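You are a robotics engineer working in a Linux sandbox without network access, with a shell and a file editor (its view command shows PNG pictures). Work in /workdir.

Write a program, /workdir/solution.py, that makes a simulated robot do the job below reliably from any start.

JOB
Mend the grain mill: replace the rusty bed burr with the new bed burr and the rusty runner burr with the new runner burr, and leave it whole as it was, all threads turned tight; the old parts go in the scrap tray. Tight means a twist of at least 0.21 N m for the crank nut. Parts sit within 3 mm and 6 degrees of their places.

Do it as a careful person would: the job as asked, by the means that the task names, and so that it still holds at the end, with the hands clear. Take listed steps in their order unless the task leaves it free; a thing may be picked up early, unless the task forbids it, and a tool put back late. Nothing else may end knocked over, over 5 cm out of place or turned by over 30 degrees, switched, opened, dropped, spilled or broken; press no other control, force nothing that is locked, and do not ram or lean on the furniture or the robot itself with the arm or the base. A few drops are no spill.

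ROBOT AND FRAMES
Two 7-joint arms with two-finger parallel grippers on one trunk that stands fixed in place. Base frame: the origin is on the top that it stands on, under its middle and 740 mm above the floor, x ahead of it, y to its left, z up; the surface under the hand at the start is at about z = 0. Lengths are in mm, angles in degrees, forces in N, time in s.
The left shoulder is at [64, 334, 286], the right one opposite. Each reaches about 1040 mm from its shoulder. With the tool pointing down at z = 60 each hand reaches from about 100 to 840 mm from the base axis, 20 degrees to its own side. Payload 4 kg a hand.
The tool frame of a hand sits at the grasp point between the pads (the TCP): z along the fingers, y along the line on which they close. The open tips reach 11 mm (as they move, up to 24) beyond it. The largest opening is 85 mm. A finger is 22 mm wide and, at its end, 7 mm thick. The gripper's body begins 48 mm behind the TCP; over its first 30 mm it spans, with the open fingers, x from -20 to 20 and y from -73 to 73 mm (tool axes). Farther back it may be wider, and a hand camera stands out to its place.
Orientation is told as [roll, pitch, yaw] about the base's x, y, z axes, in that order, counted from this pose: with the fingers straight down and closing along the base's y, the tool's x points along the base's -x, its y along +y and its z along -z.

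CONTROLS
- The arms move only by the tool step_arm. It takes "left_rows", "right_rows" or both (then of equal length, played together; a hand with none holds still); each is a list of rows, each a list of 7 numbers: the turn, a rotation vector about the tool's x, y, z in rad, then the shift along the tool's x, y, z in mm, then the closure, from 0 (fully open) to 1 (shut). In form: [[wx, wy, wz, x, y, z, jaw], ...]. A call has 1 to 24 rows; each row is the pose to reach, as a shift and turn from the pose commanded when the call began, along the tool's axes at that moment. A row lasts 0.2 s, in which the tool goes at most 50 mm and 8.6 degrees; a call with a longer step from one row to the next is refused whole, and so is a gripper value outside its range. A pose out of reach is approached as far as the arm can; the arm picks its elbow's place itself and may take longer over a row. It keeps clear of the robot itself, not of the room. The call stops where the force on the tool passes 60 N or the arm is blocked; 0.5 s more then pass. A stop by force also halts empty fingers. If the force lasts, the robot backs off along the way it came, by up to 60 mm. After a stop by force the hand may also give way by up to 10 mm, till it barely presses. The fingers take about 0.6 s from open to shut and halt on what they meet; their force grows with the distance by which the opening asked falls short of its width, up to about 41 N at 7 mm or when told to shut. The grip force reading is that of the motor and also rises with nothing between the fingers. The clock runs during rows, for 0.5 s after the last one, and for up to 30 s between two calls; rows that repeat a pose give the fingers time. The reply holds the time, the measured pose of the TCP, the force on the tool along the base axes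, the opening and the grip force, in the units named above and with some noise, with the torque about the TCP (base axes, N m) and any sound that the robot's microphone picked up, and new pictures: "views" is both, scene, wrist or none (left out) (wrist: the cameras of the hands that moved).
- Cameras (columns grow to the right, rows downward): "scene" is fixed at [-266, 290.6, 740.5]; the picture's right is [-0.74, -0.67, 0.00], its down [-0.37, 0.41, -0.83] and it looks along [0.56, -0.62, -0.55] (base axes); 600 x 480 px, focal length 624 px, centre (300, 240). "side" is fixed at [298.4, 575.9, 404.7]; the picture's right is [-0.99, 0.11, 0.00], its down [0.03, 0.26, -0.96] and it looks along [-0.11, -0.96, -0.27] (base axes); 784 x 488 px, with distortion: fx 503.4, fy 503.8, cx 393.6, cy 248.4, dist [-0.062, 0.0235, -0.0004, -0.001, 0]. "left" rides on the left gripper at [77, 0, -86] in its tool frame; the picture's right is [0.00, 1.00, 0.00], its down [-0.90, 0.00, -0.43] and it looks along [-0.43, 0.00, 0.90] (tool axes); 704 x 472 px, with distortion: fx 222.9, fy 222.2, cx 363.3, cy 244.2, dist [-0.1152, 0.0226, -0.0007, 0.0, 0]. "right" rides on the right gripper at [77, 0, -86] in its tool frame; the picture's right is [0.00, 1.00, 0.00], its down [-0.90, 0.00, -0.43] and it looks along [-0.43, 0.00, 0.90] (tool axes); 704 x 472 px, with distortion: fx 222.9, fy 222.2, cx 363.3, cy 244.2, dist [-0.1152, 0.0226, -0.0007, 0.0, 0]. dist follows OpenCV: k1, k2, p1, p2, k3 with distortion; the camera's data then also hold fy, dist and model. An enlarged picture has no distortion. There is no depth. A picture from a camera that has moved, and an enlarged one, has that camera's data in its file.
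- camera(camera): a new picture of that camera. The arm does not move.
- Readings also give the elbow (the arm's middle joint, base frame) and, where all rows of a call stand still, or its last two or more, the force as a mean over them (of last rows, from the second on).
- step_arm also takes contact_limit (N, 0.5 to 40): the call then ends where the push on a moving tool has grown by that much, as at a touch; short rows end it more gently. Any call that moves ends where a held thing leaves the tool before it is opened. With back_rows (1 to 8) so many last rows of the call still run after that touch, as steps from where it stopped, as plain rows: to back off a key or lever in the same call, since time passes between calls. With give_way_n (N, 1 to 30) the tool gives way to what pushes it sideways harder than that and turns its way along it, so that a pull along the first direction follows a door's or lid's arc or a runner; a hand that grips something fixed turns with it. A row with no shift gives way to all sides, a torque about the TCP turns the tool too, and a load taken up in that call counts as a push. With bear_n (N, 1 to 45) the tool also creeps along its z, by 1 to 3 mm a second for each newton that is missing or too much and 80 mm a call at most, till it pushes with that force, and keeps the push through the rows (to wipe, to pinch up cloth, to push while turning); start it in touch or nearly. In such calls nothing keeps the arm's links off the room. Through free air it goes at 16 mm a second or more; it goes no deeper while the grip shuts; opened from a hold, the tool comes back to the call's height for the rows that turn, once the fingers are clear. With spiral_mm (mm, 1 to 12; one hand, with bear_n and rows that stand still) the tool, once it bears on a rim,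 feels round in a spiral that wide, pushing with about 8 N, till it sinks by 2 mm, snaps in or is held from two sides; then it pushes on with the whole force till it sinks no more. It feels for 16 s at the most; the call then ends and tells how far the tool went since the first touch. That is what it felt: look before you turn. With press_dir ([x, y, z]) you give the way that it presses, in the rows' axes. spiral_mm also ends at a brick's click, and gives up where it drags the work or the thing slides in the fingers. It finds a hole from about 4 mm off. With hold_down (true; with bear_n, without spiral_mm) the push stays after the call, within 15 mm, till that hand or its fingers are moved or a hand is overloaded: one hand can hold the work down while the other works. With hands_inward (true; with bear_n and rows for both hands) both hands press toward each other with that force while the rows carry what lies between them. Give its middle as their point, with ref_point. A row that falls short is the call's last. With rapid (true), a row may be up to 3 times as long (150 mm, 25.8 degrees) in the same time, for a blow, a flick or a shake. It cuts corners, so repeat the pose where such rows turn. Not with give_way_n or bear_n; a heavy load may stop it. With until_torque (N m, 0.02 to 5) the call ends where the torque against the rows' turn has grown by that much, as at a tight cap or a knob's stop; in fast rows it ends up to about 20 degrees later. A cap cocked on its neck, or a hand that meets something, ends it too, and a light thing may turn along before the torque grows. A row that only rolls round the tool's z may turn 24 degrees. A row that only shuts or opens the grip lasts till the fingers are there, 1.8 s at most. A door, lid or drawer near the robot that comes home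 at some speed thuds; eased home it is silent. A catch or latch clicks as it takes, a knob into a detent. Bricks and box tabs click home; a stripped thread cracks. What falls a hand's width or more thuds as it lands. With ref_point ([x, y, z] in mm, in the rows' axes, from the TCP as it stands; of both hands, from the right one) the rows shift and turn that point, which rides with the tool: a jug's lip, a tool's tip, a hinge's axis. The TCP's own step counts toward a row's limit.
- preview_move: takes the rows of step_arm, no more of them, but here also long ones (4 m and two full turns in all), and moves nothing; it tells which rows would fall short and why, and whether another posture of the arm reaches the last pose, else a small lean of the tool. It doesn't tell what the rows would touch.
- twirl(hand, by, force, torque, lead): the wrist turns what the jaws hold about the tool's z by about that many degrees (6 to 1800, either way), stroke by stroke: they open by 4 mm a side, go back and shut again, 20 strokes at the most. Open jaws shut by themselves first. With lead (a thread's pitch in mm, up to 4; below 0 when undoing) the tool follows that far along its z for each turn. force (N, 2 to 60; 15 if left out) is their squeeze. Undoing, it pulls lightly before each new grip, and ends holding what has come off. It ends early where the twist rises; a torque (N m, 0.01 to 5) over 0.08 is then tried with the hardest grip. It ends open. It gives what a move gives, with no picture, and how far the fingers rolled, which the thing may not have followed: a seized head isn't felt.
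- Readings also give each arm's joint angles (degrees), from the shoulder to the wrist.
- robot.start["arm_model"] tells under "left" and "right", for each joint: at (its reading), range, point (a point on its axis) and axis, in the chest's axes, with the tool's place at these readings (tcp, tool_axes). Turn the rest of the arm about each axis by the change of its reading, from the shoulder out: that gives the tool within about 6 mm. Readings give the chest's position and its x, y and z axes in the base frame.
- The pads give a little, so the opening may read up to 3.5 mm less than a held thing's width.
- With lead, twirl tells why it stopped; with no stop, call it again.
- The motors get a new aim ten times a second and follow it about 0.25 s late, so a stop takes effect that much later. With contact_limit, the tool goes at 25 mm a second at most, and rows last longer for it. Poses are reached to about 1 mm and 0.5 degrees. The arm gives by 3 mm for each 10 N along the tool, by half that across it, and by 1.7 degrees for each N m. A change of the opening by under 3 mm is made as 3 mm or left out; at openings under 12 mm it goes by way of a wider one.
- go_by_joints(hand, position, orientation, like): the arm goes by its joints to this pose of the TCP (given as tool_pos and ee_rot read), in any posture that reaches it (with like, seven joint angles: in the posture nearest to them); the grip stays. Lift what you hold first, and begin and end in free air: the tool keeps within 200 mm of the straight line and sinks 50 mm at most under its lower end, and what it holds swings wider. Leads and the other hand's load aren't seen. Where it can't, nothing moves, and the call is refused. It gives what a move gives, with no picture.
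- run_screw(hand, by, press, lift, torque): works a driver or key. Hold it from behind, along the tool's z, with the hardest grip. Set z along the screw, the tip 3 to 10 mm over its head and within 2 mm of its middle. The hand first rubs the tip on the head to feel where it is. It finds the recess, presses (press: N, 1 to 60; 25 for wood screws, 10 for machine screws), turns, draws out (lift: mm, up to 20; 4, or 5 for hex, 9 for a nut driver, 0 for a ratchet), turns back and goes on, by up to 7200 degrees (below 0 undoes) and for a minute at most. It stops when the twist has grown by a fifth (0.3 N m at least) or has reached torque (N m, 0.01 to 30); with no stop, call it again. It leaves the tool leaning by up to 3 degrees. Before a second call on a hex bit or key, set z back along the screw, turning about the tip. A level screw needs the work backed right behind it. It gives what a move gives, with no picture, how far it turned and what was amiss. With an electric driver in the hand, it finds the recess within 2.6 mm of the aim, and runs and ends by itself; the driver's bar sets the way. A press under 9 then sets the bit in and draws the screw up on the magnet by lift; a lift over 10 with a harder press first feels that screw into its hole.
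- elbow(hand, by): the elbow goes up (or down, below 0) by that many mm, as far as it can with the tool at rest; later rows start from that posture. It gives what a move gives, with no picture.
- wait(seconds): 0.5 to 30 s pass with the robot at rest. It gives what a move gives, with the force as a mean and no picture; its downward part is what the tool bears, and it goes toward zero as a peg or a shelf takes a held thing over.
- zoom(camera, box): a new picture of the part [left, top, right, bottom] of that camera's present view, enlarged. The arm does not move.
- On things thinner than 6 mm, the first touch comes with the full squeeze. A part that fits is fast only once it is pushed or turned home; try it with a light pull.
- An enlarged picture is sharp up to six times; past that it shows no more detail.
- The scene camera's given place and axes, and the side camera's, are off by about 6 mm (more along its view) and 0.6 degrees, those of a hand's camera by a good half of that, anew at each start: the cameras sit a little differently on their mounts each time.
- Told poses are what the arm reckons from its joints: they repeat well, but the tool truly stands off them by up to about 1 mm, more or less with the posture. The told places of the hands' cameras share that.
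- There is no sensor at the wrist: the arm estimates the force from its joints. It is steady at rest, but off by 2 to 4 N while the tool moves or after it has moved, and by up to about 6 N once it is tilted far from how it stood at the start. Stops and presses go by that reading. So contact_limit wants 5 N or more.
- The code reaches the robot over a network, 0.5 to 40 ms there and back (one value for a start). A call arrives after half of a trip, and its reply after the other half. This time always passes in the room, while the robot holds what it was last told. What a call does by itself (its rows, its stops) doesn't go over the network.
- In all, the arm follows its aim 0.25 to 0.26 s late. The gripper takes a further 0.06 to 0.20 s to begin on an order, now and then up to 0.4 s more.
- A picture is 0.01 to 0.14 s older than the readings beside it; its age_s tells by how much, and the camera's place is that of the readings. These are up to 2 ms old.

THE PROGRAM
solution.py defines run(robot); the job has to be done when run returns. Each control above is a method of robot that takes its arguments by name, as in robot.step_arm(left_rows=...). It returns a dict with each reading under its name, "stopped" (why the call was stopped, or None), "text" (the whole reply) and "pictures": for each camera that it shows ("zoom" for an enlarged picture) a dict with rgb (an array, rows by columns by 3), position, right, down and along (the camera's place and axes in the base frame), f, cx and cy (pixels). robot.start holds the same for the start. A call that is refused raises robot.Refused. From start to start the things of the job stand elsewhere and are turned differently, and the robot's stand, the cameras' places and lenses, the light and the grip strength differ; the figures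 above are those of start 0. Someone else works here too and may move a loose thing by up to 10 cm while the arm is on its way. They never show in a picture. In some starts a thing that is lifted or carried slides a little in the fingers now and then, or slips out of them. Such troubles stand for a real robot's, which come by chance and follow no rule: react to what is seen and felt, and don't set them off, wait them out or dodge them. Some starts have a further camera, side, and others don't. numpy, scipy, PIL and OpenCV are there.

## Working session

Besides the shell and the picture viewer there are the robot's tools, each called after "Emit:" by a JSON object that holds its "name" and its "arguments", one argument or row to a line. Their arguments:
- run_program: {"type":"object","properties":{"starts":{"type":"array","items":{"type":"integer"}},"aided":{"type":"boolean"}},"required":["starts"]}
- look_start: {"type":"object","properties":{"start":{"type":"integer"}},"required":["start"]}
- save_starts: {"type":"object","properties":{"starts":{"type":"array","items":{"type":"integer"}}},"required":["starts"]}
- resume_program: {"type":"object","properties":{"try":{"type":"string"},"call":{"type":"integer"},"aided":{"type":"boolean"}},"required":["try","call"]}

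Start 0 reads:
t: 0.0
left_tool_pos: [371.7, -59.4, 445.1]
left_ee_rot: [-0.1, -0.1, 0.0]
left_contact_force: [-0.1, 0.1, -0.2]
left_wrist_torque: [-0.02, -0.03, 0.0]
left_grip_width: 85.1
left_finger_force: 0.2
left_joint angles: [48.6, 28.5, -6.0, 43.4, 3.1, 108.1, 127.0]
left_elbow: [195.9, 183.1, 656.0]
right_tool_pos: [371.4, -505.2, 420.0]
right_ee_rot: [0.0, 0.0, 0.0]
right_contact_force: [0.0, -0.1, -0.1]
right_wrist_torque: [0.01, 0.0, 0.0]
right_grip_width: 85.1
right_finger_force: 0.1
right_joint angles: [-2.7, 5.9, 31.1, 80.3, -3.0, 94.7, -146.6]
right_elbow: [106.0, -338.1, 703.9]
chest position: [0.1, 0.0, 285.7]
chest axes: [[1.0, 0.0, 0.0], [0.0, 1.0, 0.0], [0.0, 0.0, 1.0]]
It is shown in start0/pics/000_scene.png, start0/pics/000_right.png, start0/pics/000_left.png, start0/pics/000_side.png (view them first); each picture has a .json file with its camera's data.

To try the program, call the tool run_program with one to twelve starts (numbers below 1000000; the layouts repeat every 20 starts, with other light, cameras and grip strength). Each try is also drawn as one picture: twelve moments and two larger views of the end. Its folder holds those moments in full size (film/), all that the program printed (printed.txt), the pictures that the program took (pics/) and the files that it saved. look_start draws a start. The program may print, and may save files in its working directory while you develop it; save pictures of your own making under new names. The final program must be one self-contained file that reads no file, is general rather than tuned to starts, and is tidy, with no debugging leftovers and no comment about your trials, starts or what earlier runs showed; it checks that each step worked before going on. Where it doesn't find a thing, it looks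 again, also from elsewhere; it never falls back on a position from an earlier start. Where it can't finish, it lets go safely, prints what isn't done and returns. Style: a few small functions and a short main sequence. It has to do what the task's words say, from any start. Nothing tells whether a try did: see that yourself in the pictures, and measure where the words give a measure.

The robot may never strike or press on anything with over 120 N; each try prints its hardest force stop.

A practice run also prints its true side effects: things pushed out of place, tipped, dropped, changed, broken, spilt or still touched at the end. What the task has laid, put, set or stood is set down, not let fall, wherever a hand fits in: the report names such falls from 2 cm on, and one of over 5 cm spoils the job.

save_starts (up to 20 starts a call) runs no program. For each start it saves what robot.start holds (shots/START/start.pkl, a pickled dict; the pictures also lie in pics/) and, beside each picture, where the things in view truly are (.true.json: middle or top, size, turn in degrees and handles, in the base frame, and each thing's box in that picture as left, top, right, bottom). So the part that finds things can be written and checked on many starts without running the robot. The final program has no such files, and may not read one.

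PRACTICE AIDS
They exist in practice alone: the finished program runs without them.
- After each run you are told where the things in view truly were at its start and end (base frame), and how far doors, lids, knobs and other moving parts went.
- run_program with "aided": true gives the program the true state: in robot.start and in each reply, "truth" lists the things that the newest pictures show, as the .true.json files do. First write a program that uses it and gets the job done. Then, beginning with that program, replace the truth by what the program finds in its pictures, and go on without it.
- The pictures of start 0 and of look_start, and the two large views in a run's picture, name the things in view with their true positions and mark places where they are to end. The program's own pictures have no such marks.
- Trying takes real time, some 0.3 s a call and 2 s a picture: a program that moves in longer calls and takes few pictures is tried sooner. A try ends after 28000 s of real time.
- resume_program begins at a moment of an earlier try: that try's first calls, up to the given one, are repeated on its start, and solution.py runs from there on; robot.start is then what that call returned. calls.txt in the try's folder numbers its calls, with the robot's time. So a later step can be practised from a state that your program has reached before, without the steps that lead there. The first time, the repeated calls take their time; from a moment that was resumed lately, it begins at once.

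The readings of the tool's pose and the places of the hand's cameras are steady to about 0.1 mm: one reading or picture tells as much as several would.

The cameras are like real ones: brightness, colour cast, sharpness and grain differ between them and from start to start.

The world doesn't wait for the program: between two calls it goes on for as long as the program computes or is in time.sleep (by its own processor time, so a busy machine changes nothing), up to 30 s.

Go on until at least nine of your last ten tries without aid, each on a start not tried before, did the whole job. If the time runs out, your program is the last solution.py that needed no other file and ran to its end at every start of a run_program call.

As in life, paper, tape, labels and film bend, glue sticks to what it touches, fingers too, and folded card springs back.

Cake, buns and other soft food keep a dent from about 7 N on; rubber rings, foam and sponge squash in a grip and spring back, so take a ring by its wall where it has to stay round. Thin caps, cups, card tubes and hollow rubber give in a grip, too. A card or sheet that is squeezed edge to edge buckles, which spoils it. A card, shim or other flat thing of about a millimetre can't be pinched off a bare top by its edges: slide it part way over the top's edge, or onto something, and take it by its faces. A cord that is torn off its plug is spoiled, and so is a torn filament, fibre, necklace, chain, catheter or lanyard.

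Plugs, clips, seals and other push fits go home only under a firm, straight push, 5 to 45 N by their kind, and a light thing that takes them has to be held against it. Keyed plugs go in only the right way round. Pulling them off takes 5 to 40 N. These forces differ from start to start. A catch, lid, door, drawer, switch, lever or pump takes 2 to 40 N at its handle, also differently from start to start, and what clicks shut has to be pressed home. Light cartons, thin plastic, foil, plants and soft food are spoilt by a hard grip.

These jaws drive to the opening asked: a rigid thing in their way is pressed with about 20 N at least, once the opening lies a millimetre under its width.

```bash
cd /workdir; ls -laR . | head -50; cat start0/pics/*.json; nproc; free -g; python3 -c "import cv2, numpy, scipy; print(cv2.__version__, numpy.__version__, scipy.__version__)"
```

```text
.:
total 16
drwxr-xr-x  4 agent agent 4096 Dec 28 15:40 .
drwxr-xr-x 22 root  root  4096 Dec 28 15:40 ..
drwxr-xr-x  2 agent agent 4096 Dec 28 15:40 pics
drwxr-xr-x  3 agent agent 4096 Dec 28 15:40 start0

./pics:
total 8
drwxr-xr-x 2 agent agent 4096 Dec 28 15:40 .
drwxr-xr-x 4 agent agent 4096 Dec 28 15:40 ..

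./start0:
total 12
drwxr-xr-x 3 agent agent 4096 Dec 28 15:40 .
drwxr-xr-x 4 agent agent 4096 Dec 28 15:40 ..
drwxr-xr-x 2 agent agent 4096 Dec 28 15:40 pics

./start0/pics:
total 1928
drwxr-xr-x 2 agent agent   4096 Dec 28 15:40 .
drwxr-xr-x 3 agent agent   4096 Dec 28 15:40 ..
-rw-r--r-- 1 agent agent    270 Jan  1  1970 000_left.json
-rw-r--r-- 1 agent agent 472793 Jan  1  1970 000_left.png
-rw-r--r-- 1 agent agent    266 Jan  1  1970 000_right.json
-rw-r--r-- 1 agent agent 442160 Jan  1  1970 000_right.png
-rw-r--r-- 1 agent agent    197 Jan  1  1970 000_scene.json
-rw-r--r-- 1 agent agent 483398 Jan  1  1970 000_scene.png
-rw-r--r-- 1 agent agent    272 Jan  1  1970 000_side.json
-rw-r--r-- 1 agent agent 540773 Jan  1  1970 000_side.png
{"position": [293.9, -58.7, 530.6], "right": [0.0006, 1.0, -0.0009], "down": [0.9012, -0.0001, 0.4336], "along": [0.4336, -0.0011, -0.9012], "f": 222.9, "cx": 363.3, "cy": 244.2, "fy": 222.2, "dist": [-0.1152, 0.0226, -0.0007, 0.0, 0], "model": "radial", "age_s": 0.037}{"position": [294.3, -505.6, 505.9], "right": [0.0006, 1.0, 0.0003], "down": [0.9021, -0.0006, 0.4316], "along": [0.4316, 0.0, -0.9021], "f": 222.9, "cx": 363.3, "cy": 244.2, "fy": 222.2, "dist": [-0.1152, 0.0226, -0.0007, 0.0, 0], "model": "radial", "age_s": 0.032}{"position": [-266.0, 290.6, 740.5], "right": [-0.7386, -0.6742, 0.0], "down": [-0.3718, 0.4073, -0.8342], "along": [0.5624, -0.6161, -0.5515], "f": 624.0, "cx": 300.0, "cy": 240.0, "age_s": 0.031}{"position": [298.4, 575.9, 404.7], "right": [-0.994, 0.1096, 0.0], "down": [0.0291, 0.2635, -0.9642], "along": [-0.1057, -0.9584, -0.2651], "f": 503.4, "cx": 393.6, "cy": 248.4, "fy": 503.8, "dist": [-0.062, 0.0235, -0.0004, -0.001, 0], "model": "radial", "age_s": 0.028}2
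               total        used        free      shared  buff/cache   available
Mem:               3           0           3           0           0           3
Swap:              0           0           0
4.12.0 2.3.5 1.16.1
```

View /workdir/start0/pics/000_scene.png

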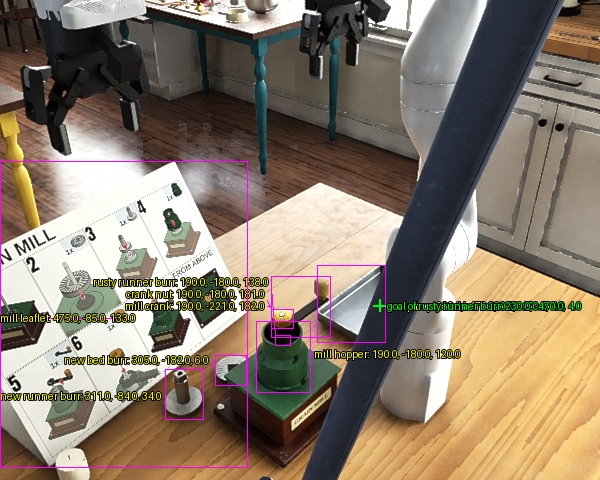

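View /workdir/start0/pics/000_right.png

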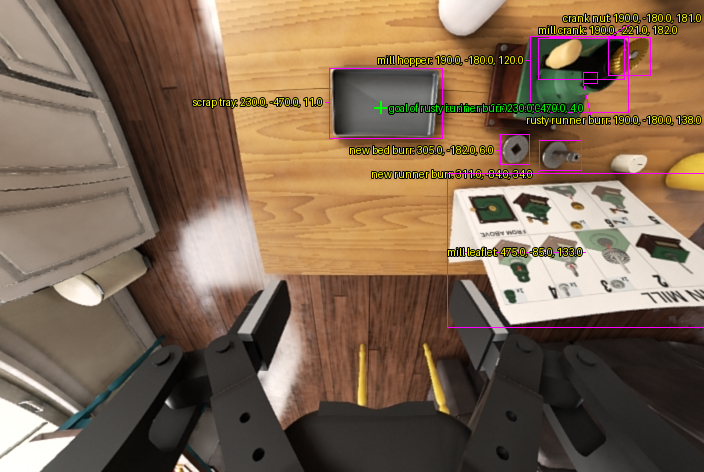

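View /workdir/start0/pics/000_left.png

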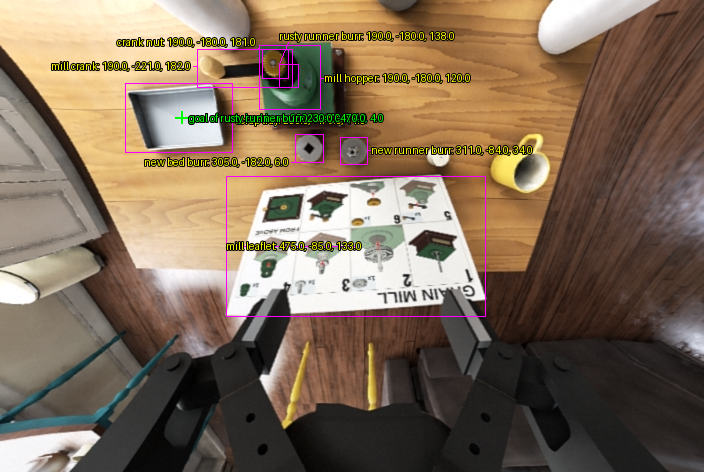

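View /workdir/start0/pics/000_side.png

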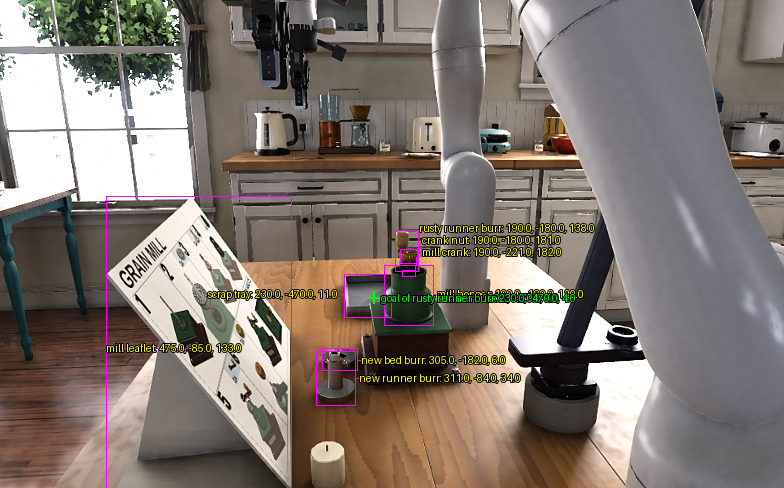

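Emit:
{"name": "save_starts", "arguments": {
  "starts": [0,1,2,3,4,5,6,7,8,9,10,11,12,13,14,15,16,17,18,19]
}}

```text
shots/0: start.pkl, pics/000_scene.true.json, pics/000_right.true.json, pics/000_left.true.json, pics/000_side.true.json
shots/1: start.pkl, pics/000_scene.true.json, pics/000_right.true.json, pics/000_left.true.json, pics/000_side.true.json
shots/2: start.pkl, pics/000_scene.true.json, pics/000_right.true.json, pics/000_left.true.json, pics/000_side.true.json
shots/3: start.pkl, pics/000_scene.true.json, pics/000_right.true.json, pics/000_left.true.json, pics/000_side.true.json
shots/4: start.pkl, pics/000_scene.true.json, pics/000_right.true.json, pics/000_left.true.json, pics/000_side.true.json
shots/5: start.pkl, pics/000_scene.true.json, pics/000_right.true.json, pics/000_left.true.json, pics/000_side.true.json
shots/6: start.pkl, pics/000_scene.true.json, pics/000_right.true.json, pics/000_left.true.json, pics/000_side.true.json
shots/7: start.pkl, pics/000_scene.true.json, pics/000_right.true.json, pics/000_left.true.json, pics/000_side.true.json
shots/8: start.pkl, pics/000_scene.true.json, pics/000_right.true.json, pics/000_left.true.json, pics/000_side.true.json
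shots/9: start.pkl, pics/000_scene.true.json, pics/000_right.true.json, pics/000_left.true.json, pics/000_side.true.json
shots/10: start.pkl, pics/000_scene.true.json, pics/000_right.true.json, pics/000_left.true.json, pics/000_side.true.json
shots/11: start.pkl, pics/000_scene.true.json, pics/000_right.true.json, pics/000_left.true.json, pics/000_side.true.json
shots/12: start.pkl, pics/000_scene.true.json, pics/000_right.true.json, pics/000_left.true.json, pics/000_side.true.json
shots/13: start.pkl, pics/000_scene.true.json, pics/000_right.true.json, pics/000_left.true.json, pics/000_side.true.json
shots/14: start.pkl, pics/000_scene.true.json, pics/000_right.true.json, pics/000_left.true.json, pics/000_side.true.json
shots/15: start.pkl, pics/000_scene.true.json, pics/000_right.true.json, pics/000_left.true.json, pics/000_side.true.json
shots/16: start.pkl, pics/000_scene.true.json, pics/000_right.true.json, pics/000_left.true.json, pics/000_side.true.json
shots/17: start.pkl, pics/000_scene.true.json, pics/000_right.true.json, pics/000_left.true.json, pics/000_side.true.json
shots/18: start.pkl, pics/000_scene.true.json, pics/000_right.true.json, pics/000_left.true.json, pics/000_side.true.json
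shots/19: start.pkl, pics/000_scene.true.json, pics/000_right.true.json, pics/000_left.true.json, pics/000_side.true.json
```

```bash
cd /workdir; ls -R shots | head -40; cat shots/0/pics/*.true.json | head -c 6000
```

```text
shots:
0
1
10
11
12
13
14
15
16
17
18
19
2
3
4
5
6
7
8
9

shots/0:
pics
start.pkl

shots/0/pics:
000_left.json
000_left.png
000_left.true.json
000_right.json
000_right.png
000_right.true.json
000_scene.json
000_scene.png
000_scene.true.json
000_side.json
000_side.png
000_side.true.json

{"time_s": 0.0, "things": [{"name": "new bed burr", "centre": [305.0, -182.0, 6.0], "size": [58.0, 58.0, 12.0], "yaw": -132.0, "tilt": 0, "foot_top_z": [0.0, 12.0], "box": [295, 134, 323, 162]}, {"name": "new runner burr", "centre": [311.0, -84.0, 34.0], "size": [58.0, 58.0, 68.0], "yaw": -96.0, "tilt": 0, "foot_top_z": [0.0, 68.0], "box": [340, 137, 367, 164]}, {"name": "mill hopper", "centre": [190.0, -180.0, 120.0], "size": [78.0, 78.0, 77.0], "yaw": -90.0, "tilt": 0, "foot_top_z": [81.0, 158.0], "box": [259, 45, 320, 109]}, {"name": "mill crank", "centre": [190.0, -221.0, 182.0], "size": [112.0, 30.0, 40.0], "yaw": -90.0, "tilt": 0, "foot_top_z": [162.0, 202.0], "box": [197, 49, 292, 87]}, {"name": "crank nut", "centre": [190.0, -180.0, 181.0], "size": [29.0, 29.0, 15.0], "yaw": -90.0, "tilt": 0, "foot_top_z": [174.0, 189.0], "box": [262, 49, 288, 78]}, {"name": "rusty runner burr", "centre": [190.0, -180.0, 138.0], "size": [58.0, 58.0, 68.0], "yaw": -90.0, "tilt": 0, "foot_top_z": [104.0, 172.0], "box": [279, 64, 298, 87]}, {"name": "scrap tray", "top": [230.0, -470.0, 4.0], "size": [194.0, 114.0], "yaw": -90.0}, {"name": "mill leaflet", "centre": [475.0, -85.0, 133.0], "size": [420.0, 193.0, 265.0], "yaw": -85.0, "tilt": 0, "foot_top_z": [0.0, 265.0], "box":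 [226, 176, 485, 316]}, {"name": "scrap tray", "centre": [230.0, -470.0, 11.0], "size": [200.0, 120.0, 22.0], "yaw": -90.0, "tilt": 0, "foot_top_z": [0.0, 22.0], "box": [125, 83, 232, 152]}]}{"time_s": 0.0, "things": [{"name": "new bed burr", "centre": [305.0, -182.0, 6.0], "size": [58.0, 58.0, 12.0], "yaw": -132.0, "tilt": 0, "foot_top_z": [0.0, 12.0], "box": [500, 134, 529, 164]}, {"name": "new runner burr", "centre": [311.0, -84.0, 34.0], "size": [58.0, 58.0, 68.0], "yaw": -96.0, "tilt": 0, "foot_top_z": [0.0, 68.0], "box": [539, 140, 581, 170]}, {"name": "mill hopper", "centre": [190.0, -180.0, 120.0], "size": [78.0, 78.0, 77.0], "yaw": -90.0, "tilt": 0, "foot_top_z": [81.0, 158.0], "box": [530, 36, 628, 112]}, {"name": "mill crank", "centre": [190.0, -221.0, 182.0], "size": [112.0, 30.0, 40.0], "yaw": -90.0, "tilt": 0, "foot_top_z": [162.0, 202.0], "box": [538, 38, 624, 79]}, {"name": "crank nut", "centre": [190.0, -180.0, 181.0], "size": [29.0, 29.0, 15.0], "yaw": -90.0, "tilt": 0, "foot_top_z": [174.0, 189.0], "box": [608, 37, 650, 75]}, {"name": "rusty runner burr", "centre": [190.0, -180.0, 138.0], "size": [58.0, 58.0, 68.0], "yaw": -90.0, "tilt": 0, "foot_top_z": [104.0, 172.0], "box": [583, 72, 597, 83]}, {"name": "scrap tray", "top": [230.0, -470.0, 4.0], "size": [194.0, 114.0], "yaw": -90.0}, {"name": "mill leaflet", "centre": [475.0, -85.0, 133.0], "size": [420.0, 193.0, 265.0], "yaw": -85.0, "tilt": 0, "foot_top_z": [0.0, 265.0], "box": [447, 173, 741, 327]}, {"name": "scrap tray", "centre": [230.0, -470.0, 11.0], "size": [200.0, 120.0, 22.0], "yaw": -90.0, "tilt": 0, "foot_top_z": [0.0, 22.0], "box": [329, 68, 442, 138]}]}{"time_s": 0.0, "things": [{"name": "new bed burr", "centre": [305.0, -182.0, 6.0], "size": [58.0, 58.0, 12.0], "yaw": -132.0, "tilt":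 0, "foot_top_z": [0.0, 12.0], "box": [215, 355, 246, 385]}, {"name": "new runner burr", "centre": [311.0, -84.0, 34.0], "size": [58.0, 58.0, 68.0], "yaw": -96.0, "tilt": 0, "foot_top_z": [0.0, 68.0], "box": [165, 369, 203, 419]}, {"name": "mill hopper", "centre": [190.0, -180.0, 120.0], "size": [78.0, 78.0, 77.0], "yaw": -90.0, "tilt": 0, "foot_top_z": [81.0, 158.0], "box": [256, 321, 310, 392]}, {"name": "mill crank", "centre": [190.0, -221.0, 182.0], "size": [112.0, 30.0, 40.0], "yaw": -90.0, "tilt": 0, "foot_top_z": [162.0, 202.0], "box": [271, 276, 330, 337]}, {"name": "crank nut", "centre": [190.0, -180.0, 181.0], "size": [29.0, 29.0, 15.0], "yaw": -90.0, "tilt": 0, "foot_top_z": [174.0, 189.0], "box": [271, 309, 293, 328]}, {"name": "rusty runner burr", "centre": [190.0, -180.0, 138.0], "size": [58.0, 58.0, 68.0], "yaw": -90.0, "tilt": 0, "foot_top_z": [104.0, 172.0], "box": [275, 335, 290, 345]}, {"name": "scrap tray", "top": [230.0, -470.0, 4.0], "size": [194.0, 114.0], "yaw": -90.0}, {"name": "mill leaflet", "centre": [475.0, -85.0, 133.0], "size": [420.0, 193.0, 265.0], "yaw": -85.0, "tilt": 0, "foot_top_z": [0.0, 265.0], "box": [0, 161, 247, 467]}, {"name": "scrap tray", "centre": [230.0, -470.0, 11.0], "size": [200.0, 120.0, 22.0], "yaw": -90.0, "tilt": 0, "foot_top_z": [0.0, 22.0], "box": [317, 265, 385, 342]}]}{"time_s": 0.0, "things": [{"name": "new bed burr", "centre": [305.0, -182.0, 6.0], "size": [58.0, 58.0, 12.0], "yaw": -132.0, "tilt": 0, "foot_top_z": [0.0, 12.0], "box": [322, 348, 357, 370]}, {"name": "new runner burr", "centre": [311.0, -84.0, 34.0], "size": [58.0, 58.0, 68.0], "yaw": -96.0, "tilt": 0, "foot_top_z": [0.0, 68.0], "box": [316, 351, 355, 405]}, {"name": "mill hopper", "centre": [190.0, -180.0, 120.0], "size": [78.0, 78.0, 77.0], "yaw":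 -90.0, "tilt": 0, "foot_top_z": [81.0, 158.0], "box": [384, 265, 433, 325]}, {"name": "mill crank", "centre": [190.0, -221.0, 182.0], "size": [112.0, 30.0, 40.0], "yaw": -90.0, "tilt": 0, "foot_top_z": [162.0, 202.0], "box": [395, 230, 418, 271]}, {"name": "crank nut", "centre": [190.0, -180.0, 181.0], "size": [29.0, 29.0, 15.0], "yaw": -90.0, "tilt": 0, "foot_top_z": [174.0, 189.0], "box": [400, 249, 418, 263]}, {"name": "rusty runner burr", "centre": [190.0, -180.0, 138.0], "size": [58.0, 58.0, 68.0], "yaw": -90.0, "tilt": 0, "foot_top_z": [104.0, 172.0], "box": [402, 270, 415, 276]}, {"name": "scrap tray", "top": [230.0, -470.0, 4.0], "size": [194.0, 114.0], "yaw": -90.0}, {"name": "mill leaflet", "centre": [475.0, -85.0, 133.0], "size": [420.0, 193.0, 265.0], "yaw": -85.0, "tilt": 0, "foot_top_z": [0.0, 265.0], "box": [106, 196, 291, 504]}, {"name": "scrap tray", "centre": [230.0, -470.0, 11.0], "size": [200.0, 120.0, 22.0], "yaw": -90.0, "tilt": 0, "foot_top_z": [0.0, 22.0], "box": [344, 274, 391, 317]}]}
```

```bash
cd /workdir; cat > summ.py <<'E'
import pickle, json, glob, numpy as np
for s in range(20):
    d=pickle.load(open(f'shots/{s}/start.pkl','rb'))
    if s==0:
        for k,v in d.items():
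            if k not in('pictures',): print(k, v)
    T={}
    for f in glob.glob(f'shots/{s}/pics/*.true.json'):
        for t in json.load(open(f))['things']:
            if 'centre' in t: T[t['name']]=t
    print('---',s, list(d['pictures']), d['left_tool_pos'], d['right_tool_pos'], d['chest position'])
    for n,t in sorted(T.items()): print('   ',n,t['centre'],t['size'],t['yaw'],t['foot_top_z'])
E
python3 summ.py
```

```text
stopped None
text t: 0.0
left_tool_pos: [371.7, -59.4, 445.1]
left_ee_rot: [-0.1, -0.1, 0.0]
left_contact_force: [-0.1, 0.1, -0.2]
left_wrist_torque: [-0.02, -0.03, 0.0]
left_grip_width: 85.1
left_finger_force: 0.2
left_joint angles: [48.6, 28.5, -6.0, 43.4, 3.1, 108.1, 127.0]
left_elbow: [195.9, 183.1, 656.0]
right_tool_pos: [371.4, -505.2, 420.0]
right_ee_rot: [0.0, 0.0, 0.0]
right_contact_force: [0.0, -0.1, -0.1]
right_wrist_torque: [0.01, 0.0, 0.0]
right_grip_width: 85.1
right_finger_force: 0.1
right_joint angles: [-2.7, 5.9, 31.1, 80.3, -3.0, 94.7, -146.6]
right_elbow: [106.0, -338.1, 703.9]
chest position: [0.1, 0.0, 285.7]
chest axes: [[1.0, 0.0, 0.0], [0.0, 1.0, 0.0], [0.0, 0.0, 1.0]]
t 0.0
left_tool_pos [371.7, -59.4, 445.1]
left_ee_rot [-0.1, -0.1, 0.0]
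left_contact_force [-0.1, 0.1, -0.2]
left_wrist_torque [-0.02, -0.03, 0.0]
left_grip_width 85.1
left_finger_force 0.2
left_joint angles [48.6, 28.5, -6.0, 43.4, 3.1, 108.1, 127.0]
left_elbow [195.9, 183.1, 656.0]
right_tool_pos [371.4, -505.2, 420.0]
right_ee_rot [0.0, 0.0, 0.0]
right_contact_force [0.0, -0.1, -0.1]
right_wrist_torque [0.01, 0.0, 0.0]
right_grip_width 85.1
right_finger_force 0.1
right_joint angles [-2.7, 5.9, 31.1, 80.3, -3.0, 94.7, -146.6]
right_elbow [106.0, -338.1, 703.9]
chest position [0.1, 0.0, 285.7]
chest axes [[1.0, 0.0, 0.0], [0.0, 1.0, 0.0], [0.0, 0.0, 1.0]]
arm_model {'left': {'at': [48.61, 28.52, -6.04, 43.37, 3.11, 108.08, 127.03], 'range': [[-175.0, 175.0], [-126.0, 126.0], [-175.0, 175.0], [2.0, 145.0], [-175.0, 175.0], [-117.0, 117.0], [-175.0, 175.0]], 'point': [[60.0, 330.0, -128.3], [64.0, 333.6, 0.0], [135.2, 262.4, 184.9], [196.5, 183.3, 370.1], [310.6, 21.5, 435.5], [371.0, -59.0, 468.7], [371.3, -59.3, 301.2]], 'axis': [[0.0, 0.0, -1.0], [0.7503, 0.6611, 0.0], [0.3157, -0.3582, 0.8787], [0.8072, 0.5881, -0.0502], [0.572, -0.7583, 0.3127], [0.7981, 0.6026, 0.0014], [0.0026, -0.0011, -1.0]], 'slides': [False, False, False, False, False, False, False], 'tcp': [371.7, -59.4, 159.2], 'tool_axes': [[-1.0, -0.0003, -0.0026], [-0.0003, 1.0, -0.0011], [0.0026, -0.0011, -1.0]]}, 'right': {'at': [-2.69, 5.86, 31.09, 80.27, -3.05, 94.71, -146.59], 'range': [[-175.0, 175.0], [-126.0, 126.0], [-175.0, 175.0], [2.0, 145.0], [-175.0, 175.0], [-117.0, 117.0], [-175.0, 175.0]], 'point': [[60.0, -330.0, -128.3], [59.7, -335.4, 0.0], [80.9, -342.7, 209.3], [105.9, -338.5, 418.3], [282.8, -447.5, 435.0], [371.1, -505.5, 443.7], [371.2, -505.3, 276.2]], 'axis': [[0.0, 0.0, 1.0], [0.0469, 0.9989, 0.0], [-0.102, 0.0048, -0.9948], [0.5533, 0.8313, -0.0527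], [-0.8321, 0.5486, -0.0819], [0.5505, 0.8349, 0.0002], [0.0, -0.0003, 1.0]], 'slides': [False, False, False, False, False, False, False], 'tcp': [371.2, -505.2, 134.2], 'tool_axes': [[-1.0, -0.0001, 0.0], [-0.0001, 1.0, 0.0003], [0.0, 0.0003, -1.0]]}}
--- 0 ['scene', 'right', 'left', 'side'] [371.7, -59.4, 445.1] [371.4, -505.2, 420.0] [0.1, 0.0, 285.7]
    crank nut [190.0, -180.0, 181.0] [29.0, 29.0, 15.0] -90.0 [174.0, 189.0]
    mill crank [190.0, -221.0, 182.0] [112.0, 30.0, 40.0] -90.0 [162.0, 202.0]
    mill hopper [190.0, -180.0, 120.0] [78.0, 78.0, 77.0] -90.0 [81.0, 158.0]
    mill leaflet [475.0, -85.0, 133.0] [420.0, 193.0, 265.0] -85.0 [0.0, 265.0]
    new bed burr [305.0, -182.0, 6.0] [58.0, 58.0, 12.0] -132.0 [0.0, 12.0]
    new runner burr [311.0, -84.0, 34.0] [58.0, 58.0, 68.0] -96.0 [0.0, 68.0]
    rusty runner burr [190.0, -180.0, 138.0] [58.0, 58.0, 68.0] -90.0 [104.0, 172.0]
    scrap tray [230.0, -470.0, 11.0] [200.0, 120.0, 22.0] -90.0 [0.0, 22.0]
--- 1 ['scene', 'right', 'left', 'side'] [370.6, -64.9, 408.8] [316.1, -442.1, 476.0] [-0.1, -0.2, 285.7]
    crank nut [290.0, -130.0, 181.0] [29.0, 29.0, 15.0] -90.0 [174.0, 189.0]
    mill crank [290.0, -171.0, 182.0] [112.0, 30.0, 40.0] -90.0 [162.0, 202.0]
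    mill hopper [290.0, -130.0, 120.0] [78.0, 78.0, 77.0] -90.0 [81.0, 158.0]
    mill leaflet [593.0, -85.0, 133.0] [420.0, 193.0, 265.0] -95.0 [0.0, 265.0]
    new bed burr [157.0, 74.0, 6.0] [58.0, 58.0, 12.0] 161.0 [0.0, 12.0]
    new runner burr [339.0, 32.0, 34.0] [58.0, 58.0, 68.0] 152.0 [0.0, 68.0]
    rusty runner burr [290.0, -130.0, 138.0] [58.0, 58.0, 68.0] -90.0 [104.0, 172.0]
    votive candle [420.0, 150.0, 20.0] [38.0, 38.0, 40.0] 101.0 [0.0, 40.0]
--- 2 ['scene', 'right', 'left', 'side'] [376.1, -3.0, 447.1] [413.9, -571.0, 372.9] [-0.1, -0.2, 285.9]
    crank nut [240.0, -180.0, 181.0] [29.0, 29.0, 15.0] -90.0 [174.0, 189.0]
    mill crank [240.0, -221.0, 182.0] [112.0, 30.0, 40.0] -90.0 [162.0, 202.0]
    mill hopper [240.0, -180.0, 120.0] [78.0, 78.0, 77.0] -90.0 [81.0, 158.0]
    new bed burr [104.0, -111.0, 6.0] [58.0, 58.0, 12.0] -122.0 [0.0, 12.0]
    new runner burr [355.0, -53.0, 34.0] [58.0, 58.0, 68.0] -69.0 [0.0, 68.0]
    rusty runner burr [240.0, -180.0, 138.0] [58.0, 58.0, 68.0] -90.0 [104.0, 172.0]
    scrap tray [280.0, -470.0, 11.0] [200.0, 120.0, 22.0] -90.0 [0.0, 22.0]
    votive candle [370.0, 100.0, 20.0] [38.0, 38.0, 40.0] 101.0 [0.0, 40.0]
--- 3 ['scene', 'right', 'left', 'side'] [340.8, 158.8, 443.5] [361.5, -104.3, 400.7] [0.0, -0.1, 286.0]
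    crank nut [340.0, 70.0, 181.0] [29.0, 29.0, 15.0] -90.0 [174.0, 189.0]
    mill crank [340.0, 29.0, 182.0] [112.0, 30.0, 40.0] -90.0 [162.0, 202.0]
    mill hopper [340.0, 70.0, 120.0] [78.0, 78.0, 77.0] -90.0 [81.0, 158.0]
    mill leaflet [579.0, -13.0, 133.0] [420.0, 193.0, 265.0] -86.0 [0.0, 265.0]
    new bed burr [152.0, 208.0, 6.0] [58.0, 58.0, 12.0] -58.0 [0.0, 12.0]
    new runner burr [320.0, 261.0, 34.0] [58.0, 58.0, 68.0] 21.0 [0.0, 68.0]
    rusty runner burr [340.0, 70.0, 138.0] [58.0, 58.0, 68.0] -90.0 [104.0, 172.0]
    scrap tray [380.0, -220.0, 11.0] [200.0, 120.0, 22.0] -90.0 [0.0, 22.0]
--- 4 ['scene', 'right', 'left', 'side'] [456.9, -51.5, 375.0] [312.7, -444.6, 438.3] [0.0, 0.0, 285.9]
    crank nut [190.0, -130.0, 181.0] [29.0, 29.0, 15.0] -90.0 [174.0, 189.0]
    mill crank [190.0, -171.0, 182.0] [112.0, 30.0, 40.0] -90.0 [162.0, 202.0]
    mill hopper [190.0, -130.0, 120.0] [78.0, 78.0, 77.0] -90.0 [81.0, 158.0]
    mill leaflet [469.0, -257.0, 133.0] [420.0, 193.0, 265.0] -88.0 [0.0, 265.0]
    new bed burr [9.0, -130.0, 6.0] [58.0, 58.0, 12.0] 57.0 [0.0, 12.0]
    new runner burr [237.0, 37.0, 34.0] [58.0, 58.0, 68.0] 92.0 [0.0, 68.0]
    rusty runner burr [190.0, -130.0, 138.0] [58.0, 58.0, 68.0] -90.0 [104.0, 172.0]
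    scrap tray [230.0, -420.0, 11.0] [200.0, 120.0, 22.0] -90.0 [0.0, 22.0]
    votive candle [320.0, 150.0, 20.0] [38.0, 38.0, 40.0] 101.0 [0.0, 40.0]
--- 5 ['scene', 'right', 'left', 'side'] [459.2, -20.5, 395.6] [326.8, -434.1, 467.2] [0.2, -0.1, 285.7]
    crank nut [190.0, -180.0, 181.0] [29.0, 29.0, 15.0] -90.0 [174.0, 189.0]
    mill crank [190.0, -221.0, 182.0] [112.0, 30.0, 40.0] -90.0 [162.0, 202.0]
    mill hopper [190.0, -180.0, 120.0] [78.0, 78.0, 77.0] -90.0 [81.0, 158.0]
    mill leaflet [479.0, -185.0, 133.0] [420.0, 193.0, 265.0] -92.0 [0.0, 265.0]
    new bed burr [214.0, -25.0, 6.0] [58.0, 58.0, 12.0] -20.0 [0.0, 12.0]
    new runner burr [33.0, -121.0, 34.0] [58.0, 58.0, 68.0] 72.0 [0.0, 68.0]
    rusty runner burr [190.0, -180.0, 138.0] [58.0, 58.0, 68.0] -90.0 [104.0, 172.0]
    votive candle [320.0, 100.0, 20.0] [38.0, 38.0, 40.0] 101.0 [0.0, 40.0]
--- 6 ['scene', 'right', 'left', 'side'] [456.7, -53.8, 373.4] [420.0, -465.5, 400.0] [-0.0, 0.0, 286.0]
    crank nut [140.0, -80.0, 181.0] [29.0, 29.0, 15.0] -90.0 [174.0, 189.0]
    mill crank [140.0, -121.0, 182.0] [112.0, 30.0, 40.0] -90.0 [162.0, 202.0]
    mill hopper [140.0, -80.0, 120.0] [78.0, 78.0, 77.0] -90.0 [81.0, 158.0]
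    mill leaflet [426.0, -17.0, 133.0] [420.0, 193.0, 265.0] -88.0 [0.0, 265.0]
    new bed burr [43.0, -205.0, 6.0] [58.0, 58.0, 12.0] -35.0 [0.0, 12.0]
    new runner burr [234.0, -192.0, 34.0] [58.0, 58.0, 68.0] -39.0 [0.0, 68.0]
    rusty runner burr [140.0, -80.0, 138.0] [58.0, 58.0, 68.0] -90.0 [104.0, 172.0]
--- 7 ['scene', 'right', 'left', 'side'] [452.9, -78.3, 388.1] [363.4, -403.8, 442.5] [-0.1, 0.1, 285.9]
    crank nut [240.0, -130.0, 181.0] [29.0, 29.0, 15.0] -90.0 [174.0, 189.0]
    mill crank [240.0, -171.0, 182.0] [112.0, 30.0, 40.0] -90.0 [162.0, 202.0]
    mill hopper [240.0, -130.0, 120.0] [78.0, 78.0, 77.0] -90.0 [81.0, 158.0]
    mill leaflet [564.0, -152.0, 133.0] [420.0, 193.0, 265.0] -90.0 [0.0, 265.0]
    new bed burr [209.0, 154.0, 6.0] [58.0, 58.0, 12.0] -74.0 [0.0, 12.0]
    new runner burr [363.0, -14.0, 34.0] [58.0, 58.0, 68.0] -140.0 [0.0, 68.0]
    rusty runner burr [240.0, -130.0, 138.0] [58.0, 58.0, 68.0] -90.0 [104.0, 172.0]
    scrap tray [280.0, -420.0, 11.0] [200.0, 120.0, 22.0] -90.0 [0.0, 22.0]
    votive candle [370.0, 150.0, 20.0] [38.0, 38.0, 40.0] 101.0 [0.0, 40.0]
--- 8 ['scene', 'right', 'left', 'side'] [375.7, 22.2, 456.4] [335.7, -315.0, 432.3] [0.0, 0.1, 285.8]
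    crank nut [140.0, -30.0, 181.0] [29.0, 29.0, 15.0] -90.0 [174.0, 189.0]
    mill crank [140.0, -71.0, 182.0] [112.0, 30.0, 40.0] -90.0 [162.0, 202.0]
    mill hopper [140.0, -30.0, 120.0] [78.0, 78.0, 77.0] -90.0 [81.0, 158.0]
    mill leaflet [425.0, -139.0, 133.0] [420.0, 193.0, 265.0] -88.0 [0.0, 265.0]
    new bed burr [69.0, 142.0, 6.0] [58.0, 58.0, 12.0] 174.0 [0.0, 12.0]
    new runner burr [262.0, 114.0, 34.0] [58.0, 58.0, 68.0] 20.0 [0.0, 68.0]
    rusty runner burr [140.0, -30.0, 138.0] [58.0, 58.0, 68.0] -90.0 [104.0, 172.0]
--- 9 ['scene', 'right', 'left', 'side'] [459.3, -28.1, 421.1] [441.4, -445.1, 373.3] [-0.2, -0.1, 285.8]
    crank nut [240.0, -80.0, 181.0] [29.0, 29.0, 15.0] -90.0 [174.0, 189.0]
    mill crank [240.0, -121.0, 182.0] [112.0, 30.0, 40.0] -90.0 [162.0, 202.0]
    mill hopper [240.0, -80.0, 120.0] [78.0, 78.0, 77.0] -90.0 [81.0, 158.0]
    mill leaflet [462.0, -72.0, 133.0] [420.0, 193.0, 265.0] -90.0 [0.0, 265.0]
    new bed burr [156.0, 249.0, 6.0] [58.0, 58.0, 12.0] 57.0 [0.0, 12.0]
    new runner burr [292.0, 77.0, 34.0] [58.0, 58.0, 68.0] 176.0 [0.0, 68.0]
    rusty runner burr [240.0, -80.0, 138.0] [58.0, 58.0, 68.0] -90.0 [104.0, 172.0]
    scrap tray [280.0, -370.0, 11.0] [200.0, 120.0, 22.0] -90.0 [0.0, 22.0]
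--- 10 ['scene', 'right', 'left', 'side'] [375.2, -27.8, 452.1] [290.5, -356.4, 468.6] [-0.1, -0.1, 285.6]
    crank nut [240.0, -180.0, 181.0] [29.0, 29.0, 15.0] -90.0 [174.0, 189.0]
    mill crank [240.0, -221.0, 182.0] [112.0, 30.0, 40.0] -90.0 [162.0, 202.0]
    mill hopper [240.0, -180.0, 120.0] [78.0, 78.0, 77.0] -90.0 [81.0, 158.0]
    mill leaflet [553.0, -103.0, 133.0] [420.0, 193.0, 265.0] -91.0 [0.0, 265.0]
    new bed burr [301.0, -46.0, 6.0] [58.0, 58.0, 12.0] 107.0 [0.0, 12.0]
    new runner burr [237.0, 106.0, 34.0] [58.0, 58.0, 68.0] 99.0 [0.0, 68.0]
    rusty runner burr [240.0, -180.0, 138.0] [58.0, 58.0, 68.0] -90.0 [104.0, 172.0]
--- 11 ['scene', 'right', 'left', 'side'] [326.6, 186.7, 442.0] [364.2, -94.7, 414.9] [0.0, -0.0, 285.8]
    crank nut [340.0, 70.0, 181.0] [29.0, 29.0, 15.0] -90.0 [174.0, 189.0]
    mill crank [340.0, 29.0, 182.0] [112.0, 30.0, 40.0] -90.0 [162.0, 202.0]
    mill hopper [340.0, 70.0, 120.0] [78.0, 78.0, 77.0] -90.0 [81.0, 158.0]
    mill leaflet [607.0, -46.0, 133.0] [420.0, 193.0, 265.0] -99.0 [0.0, 265.0]
    new bed burr [163.0, 293.0, 6.0] [58.0, 58.0, 12.0] -118.0 [0.0, 12.0]
    new runner burr [409.0, 211.0, 34.0] [58.0, 58.0, 68.0] 39.0 [0.0, 68.0]
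    rusty runner burr [340.0, 70.0, 138.0] [58.0, 58.0, 68.0] -90.0 [104.0, 172.0]
    scrap tray [380.0, -220.0, 11.0] [200.0, 120.0, 22.0] -90.0 [0.0, 22.0]
--- 12 ['scene', 'right', 'left', 'side'] [459.7, -2.2, 388.0] [336.8, -491.3, 404.4] [-0.0, 0.1, 285.5]
    crank nut [290.0, -130.0, 181.0] [29.0, 29.0, 15.0] -90.0 [174.0, 189.0]
    mill crank [290.0, -171.0, 182.0] [112.0, 30.0, 40.0] -90.0 [162.0, 202.0]
    mill hopper [290.0, -130.0, 120.0] [78.0, 78.0, 77.0] -90.0 [81.0, 158.0]
    mill leaflet [557.0, -136.0, 133.0] [420.0, 193.0, 265.0] -82.0 [0.0, 265.0]
    new bed burr [154.0, 90.0, 6.0] [58.0, 58.0, 12.0] 110.0 [0.0, 12.0]
    new runner burr [373.0, 27.0, 34.0] [58.0, 58.0, 68.0] 127.0 [0.0, 68.0]
    rusty runner burr [290.0, -130.0, 138.0] [58.0, 58.0, 68.0] -90.0 [104.0, 172.0]
    scrap tray [330.0, -420.0, 11.0] [200.0, 120.0, 22.0] -90.0 [0.0, 22.0]
    votive candle [420.0, 150.0, 20.0] [38.0, 38.0, 40.0] 101.0 [0.0, 40.0]
--- 13 ['scene', 'right', 'left', 'side'] [459.1, -24.2, 427.5] [386.4, -431.8, 417.2] [0.0, 0.0, 285.7]
    crank nut [190.0, -80.0, 181.0] [29.0, 29.0, 15.0] -90.0 [174.0, 189.0]
    mill crank [190.0, -121.0, 182.0] [112.0, 30.0, 40.0] -90.0 [162.0, 202.0]
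    mill hopper [190.0, -80.0, 120.0] [78.0, 78.0, 77.0] -90.0 [81.0, 158.0]
    mill leaflet [505.0, 44.0, 133.0] [420.0, 193.0, 265.0] -88.0 [0.0, 265.0]
    new bed burr [106.0, 87.0, 6.0] [58.0, 58.0, 12.0] -92.0 [0.0, 12.0]
    new runner burr [274.0, 69.0, 34.0] [58.0, 58.0, 68.0] -26.0 [0.0, 68.0]
    rusty runner burr [190.0, -80.0, 138.0] [58.0, 58.0, 68.0] -90.0 [104.0, 172.0]
    scrap tray [230.0, -370.0, 11.0] [200.0, 120.0, 22.0] -90.0 [0.0, 22.0]
--- 14 ['scene', 'right', 'left', 'side'] [454.5, 69.6, 431.3] [316.8, -203.4, 444.0] [-0.0, -0.1, 285.8]
    crank nut [240.0, -30.0, 181.0] [29.0, 29.0, 15.0] -90.0 [174.0, 189.0]
    mill crank [240.0, -71.0, 182.0] [112.0, 30.0, 40.0] -90.0 [162.0, 202.0]
    mill hopper [240.0, -30.0, 120.0] [78.0, 78.0, 77.0] -90.0 [81.0, 158.0]
    mill leaflet [500.0, -146.0, 133.0] [420.0, 193.0, 265.0] -78.0 [0.0, 265.0]
    new bed burr [249.0, 198.0, 6.0] [58.0, 58.0, 12.0] -146.0 [0.0, 12.0]
    new runner burr [369.0, 132.0, 34.0] [58.0, 58.0, 68.0] 169.0 [0.0, 68.0]
    rusty runner burr [240.0, -30.0, 138.0] [58.0, 58.0, 68.0] -90.0 [104.0, 172.0]
--- 15 ['scene', 'right', 'left', 'side'] [454.7, -67.9, 380.3] [393.8, -487.8, 379.1] [0.1, -0.1, 285.6]
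    crank nut [240.0, -130.0, 181.0] [29.0, 29.0, 15.0] -90.0 [174.0, 189.0]
    mill crank [240.0, -171.0, 182.0] [112.0, 30.0, 40.0] -90.0 [162.0, 202.0]
    mill hopper [240.0, -130.0, 120.0] [78.0, 78.0, 77.0] -90.0 [81.0, 158.0]
    mill leaflet [481.0, -212.0, 133.0] [420.0, 193.0, 265.0] -86.0 [0.0, 265.0]
    new bed burr [238.0, 116.0, 6.0] [58.0, 58.0, 12.0] 53.0 [0.0, 12.0]
    new runner burr [157.0, 26.0, 34.0] [58.0, 58.0, 68.0] -99.0 [0.0, 68.0]
    rusty runner burr [240.0, -130.0, 138.0] [58.0, 58.0, 68.0] -90.0 [104.0, 172.0]
    scrap tray [280.0, -420.0, 11.0] [200.0, 120.0, 22.0] -90.0 [0.0, 22.0]
    votive candle [370.0, 150.0, 20.0] [38.0, 38.0, 40.0] 101.0 [0.0, 40.0]
--- 16 ['scene', 'right', 'left', 'side'] [451.9, 301.6, 375.7] [348.0, -142.8, 466.8] [-0.0, 0.0, 285.8]
    crank nut [340.0, 70.0, 181.0] [29.0, 29.0, 15.0] -90.0 [174.0, 189.0]
    mill crank [340.0, 29.0, 182.0] [112.0, 30.0, 40.0] -90.0 [162.0, 202.0]
    mill hopper [340.0, 70.0, 120.0] [78.0, 78.0, 77.0] -90.0 [81.0, 158.0]
    mill leaflet [610.0, 46.0, 133.0] [420.0, 193.0, 265.0] -89.0 [0.0, 265.0]
    new bed burr [180.0, 225.0, 6.0] [58.0, 58.0, 12.0] 142.0 [0.0, 12.0]
    new runner burr [441.0, 264.0, 34.0] [58.0, 58.0, 68.0] 67.0 [0.0, 68.0]
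    rusty runner burr [340.0, 70.0, 138.0] [58.0, 58.0, 68.0] -90.0 [104.0, 172.0]
    stoneware mug [470.0, 530.0, 46.0] [119.0, 80.0, 92.0] 166.0 [0.0, 92.0]
    votive candle [470.0, 350.0, 20.0] [38.0, 38.0, 40.0] 101.0 [0.0, 40.0]
--- 17 ['scene', 'right', 'left', 'side'] [459.5, -17.3, 382.1] [306.7, -342.4, 464.5] [0.0, 0.1, 285.7]
    crank nut [240.0, -130.0, 181.0] [29.0, 29.0, 15.0] -90.0 [174.0, 189.0]
    mill crank [240.0, -171.0, 182.0] [112.0, 30.0, 40.0] -90.0 [162.0, 202.0]
    mill hopper [240.0, -130.0, 120.0] [78.0, 78.0, 77.0] -90.0 [81.0, 158.0]
    mill leaflet [525.0, -231.0, 133.0] [420.0, 193.0, 265.0] -94.0 [0.0, 265.0]
    new bed burr [207.0, 81.0, 6.0] [58.0, 58.0, 12.0] -47.0 [0.0, 12.0]
    new runner burr [103.0, -22.0, 34.0] [58.0, 58.0, 68.0] 38.0 [0.0, 68.0]
    rusty runner burr [240.0, -130.0, 138.0] [58.0, 58.0, 68.0] -90.0 [104.0, 172.0]
    votive candle [370.0, 150.0, 20.0] [38.0, 38.0, 40.0] 101.0 [0.0, 40.0]
--- 18 ['scene', 'right', 'left', 'side'] [456.4, -55.1, 395.4] [351.4, -519.7, 377.3] [0.1, 0.2, 285.9]
    crank nut [290.0, -130.0, 181.0] [29.0, 29.0, 15.0] -90.0 [174.0, 189.0]
    mill crank [290.0, -171.0, 182.0] [112.0, 30.0, 40.0] -90.0 [162.0, 202.0]
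    mill hopper [290.0, -130.0, 120.0] [78.0, 78.0, 77.0] -90.0 [81.0, 158.0]
    mill leaflet [577.0, -53.0, 133.0] [420.0, 193.0, 265.0] -88.0 [0.0, 265.0]
    new bed burr [174.0, 11.0, 6.0] [58.0, 58.0, 12.0] -42.0 [0.0, 12.0]
    new runner burr [388.0, 31.0, 34.0] [58.0, 58.0, 68.0] 158.0 [0.0, 68.0]
    rusty runner burr [290.0, -130.0, 138.0] [58.0, 58.0, 68.0] -90.0 [104.0, 172.0]
    scrap tray [330.0, -420.0, 11.0] [200.0, 120.0, 22.0] -90.0 [0.0, 22.0]
    votive candle [420.0, 150.0, 20.0] [38.0, 38.0, 40.0] 101.0 [0.0, 40.0]
--- 19 ['scene', 'right', 'left', 'side'] [358.5, 114.1, 387.7] [407.5, -212.7, 396.4] [-0.1, 0.1, 285.8]
    crank nut [340.0, -30.0, 181.0] [29.0, 29.0, 15.0] -90.0 [174.0, 189.0]
    mill crank [340.0, -71.0, 182.0] [112.0, 30.0, 40.0] -90.0 [162.0, 202.0]
    mill hopper [340.0, -30.0, 120.0] [78.0, 78.0, 77.0] -90.0 [81.0, 158.0]
    mill leaflet [605.0, -64.0, 133.0] [420.0, 193.0, 265.0] -98.0 [0.0, 265.0]
    new bed burr [282.0, 278.0, 6.0] [58.0, 58.0, 12.0] -164.0 [0.0, 12.0]
    new runner burr [215.0, 111.0, 34.0] [58.0, 58.0, 68.0] 46.0 [0.0, 68.0]
    rusty runner burr [340.0, -30.0, 138.0] [58.0, 58.0, 68.0] -90.0 [104.0, 172.0]
    scrap tray [380.0, -320.0, 11.0] [200.0, 120.0, 22.0] -90.0 [0.0, 22.0]
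    votive candle [470.0, 250.0, 20.0] [38.0, 38.0, 40.0] 101.0 [0.0, 40.0]
```

```bash
cd /workdir; mkdir -p tmp; cat > mont.py <<'E'
import sys, cv2, numpy as np
def mont(files, cols, out, w=None, labels=None):
    ims=[cv2.imread(f) if isinstance(f,str) else f for f in files]
    if w: ims=[cv2.resize(i,(w,int(i.shape[0]*w/i.shape[1])),interpolation=cv2.INTER_AREA) for i in ims]
    H=max(i.shape[0] for i in ims); W=max(i.shape[1] for i in ims)
    rows=(len(ims)+cols-1)//cols
    M=np.zeros((rows*H,cols*W,3),np.uint8)
    for k,i in enumerate(ims):
        i=i.copy()
        if labels: cv2.putText(i,str(labels[k]),(5,20),0,0.7,(0,0,255),2)
        M[k//cols*H:k//cols*H+i.shape[0],k%cols*W:k%cols*W+i.shape[1]]=i
    cv2.imwrite(out,M)
if __name__=='__main__':
    out=sys.argv[1]; cols=int(sys.argv[2]); w=int(sys.argv[3]) or None
    fs=sys.argv[4:]
    mont(fs,cols,out,w,[f.split('/')[-1][:-4] for f in fs])
E
python3 -c "
from mont import mont
for c in ['scene','left','right','side']:
    mont([f'shots/{s}/pics/000_{c}.png' for s in range(20)],5,f'tmp/all_{c}.png',400,list(range(20)))
"
```

```text
(no output)
```

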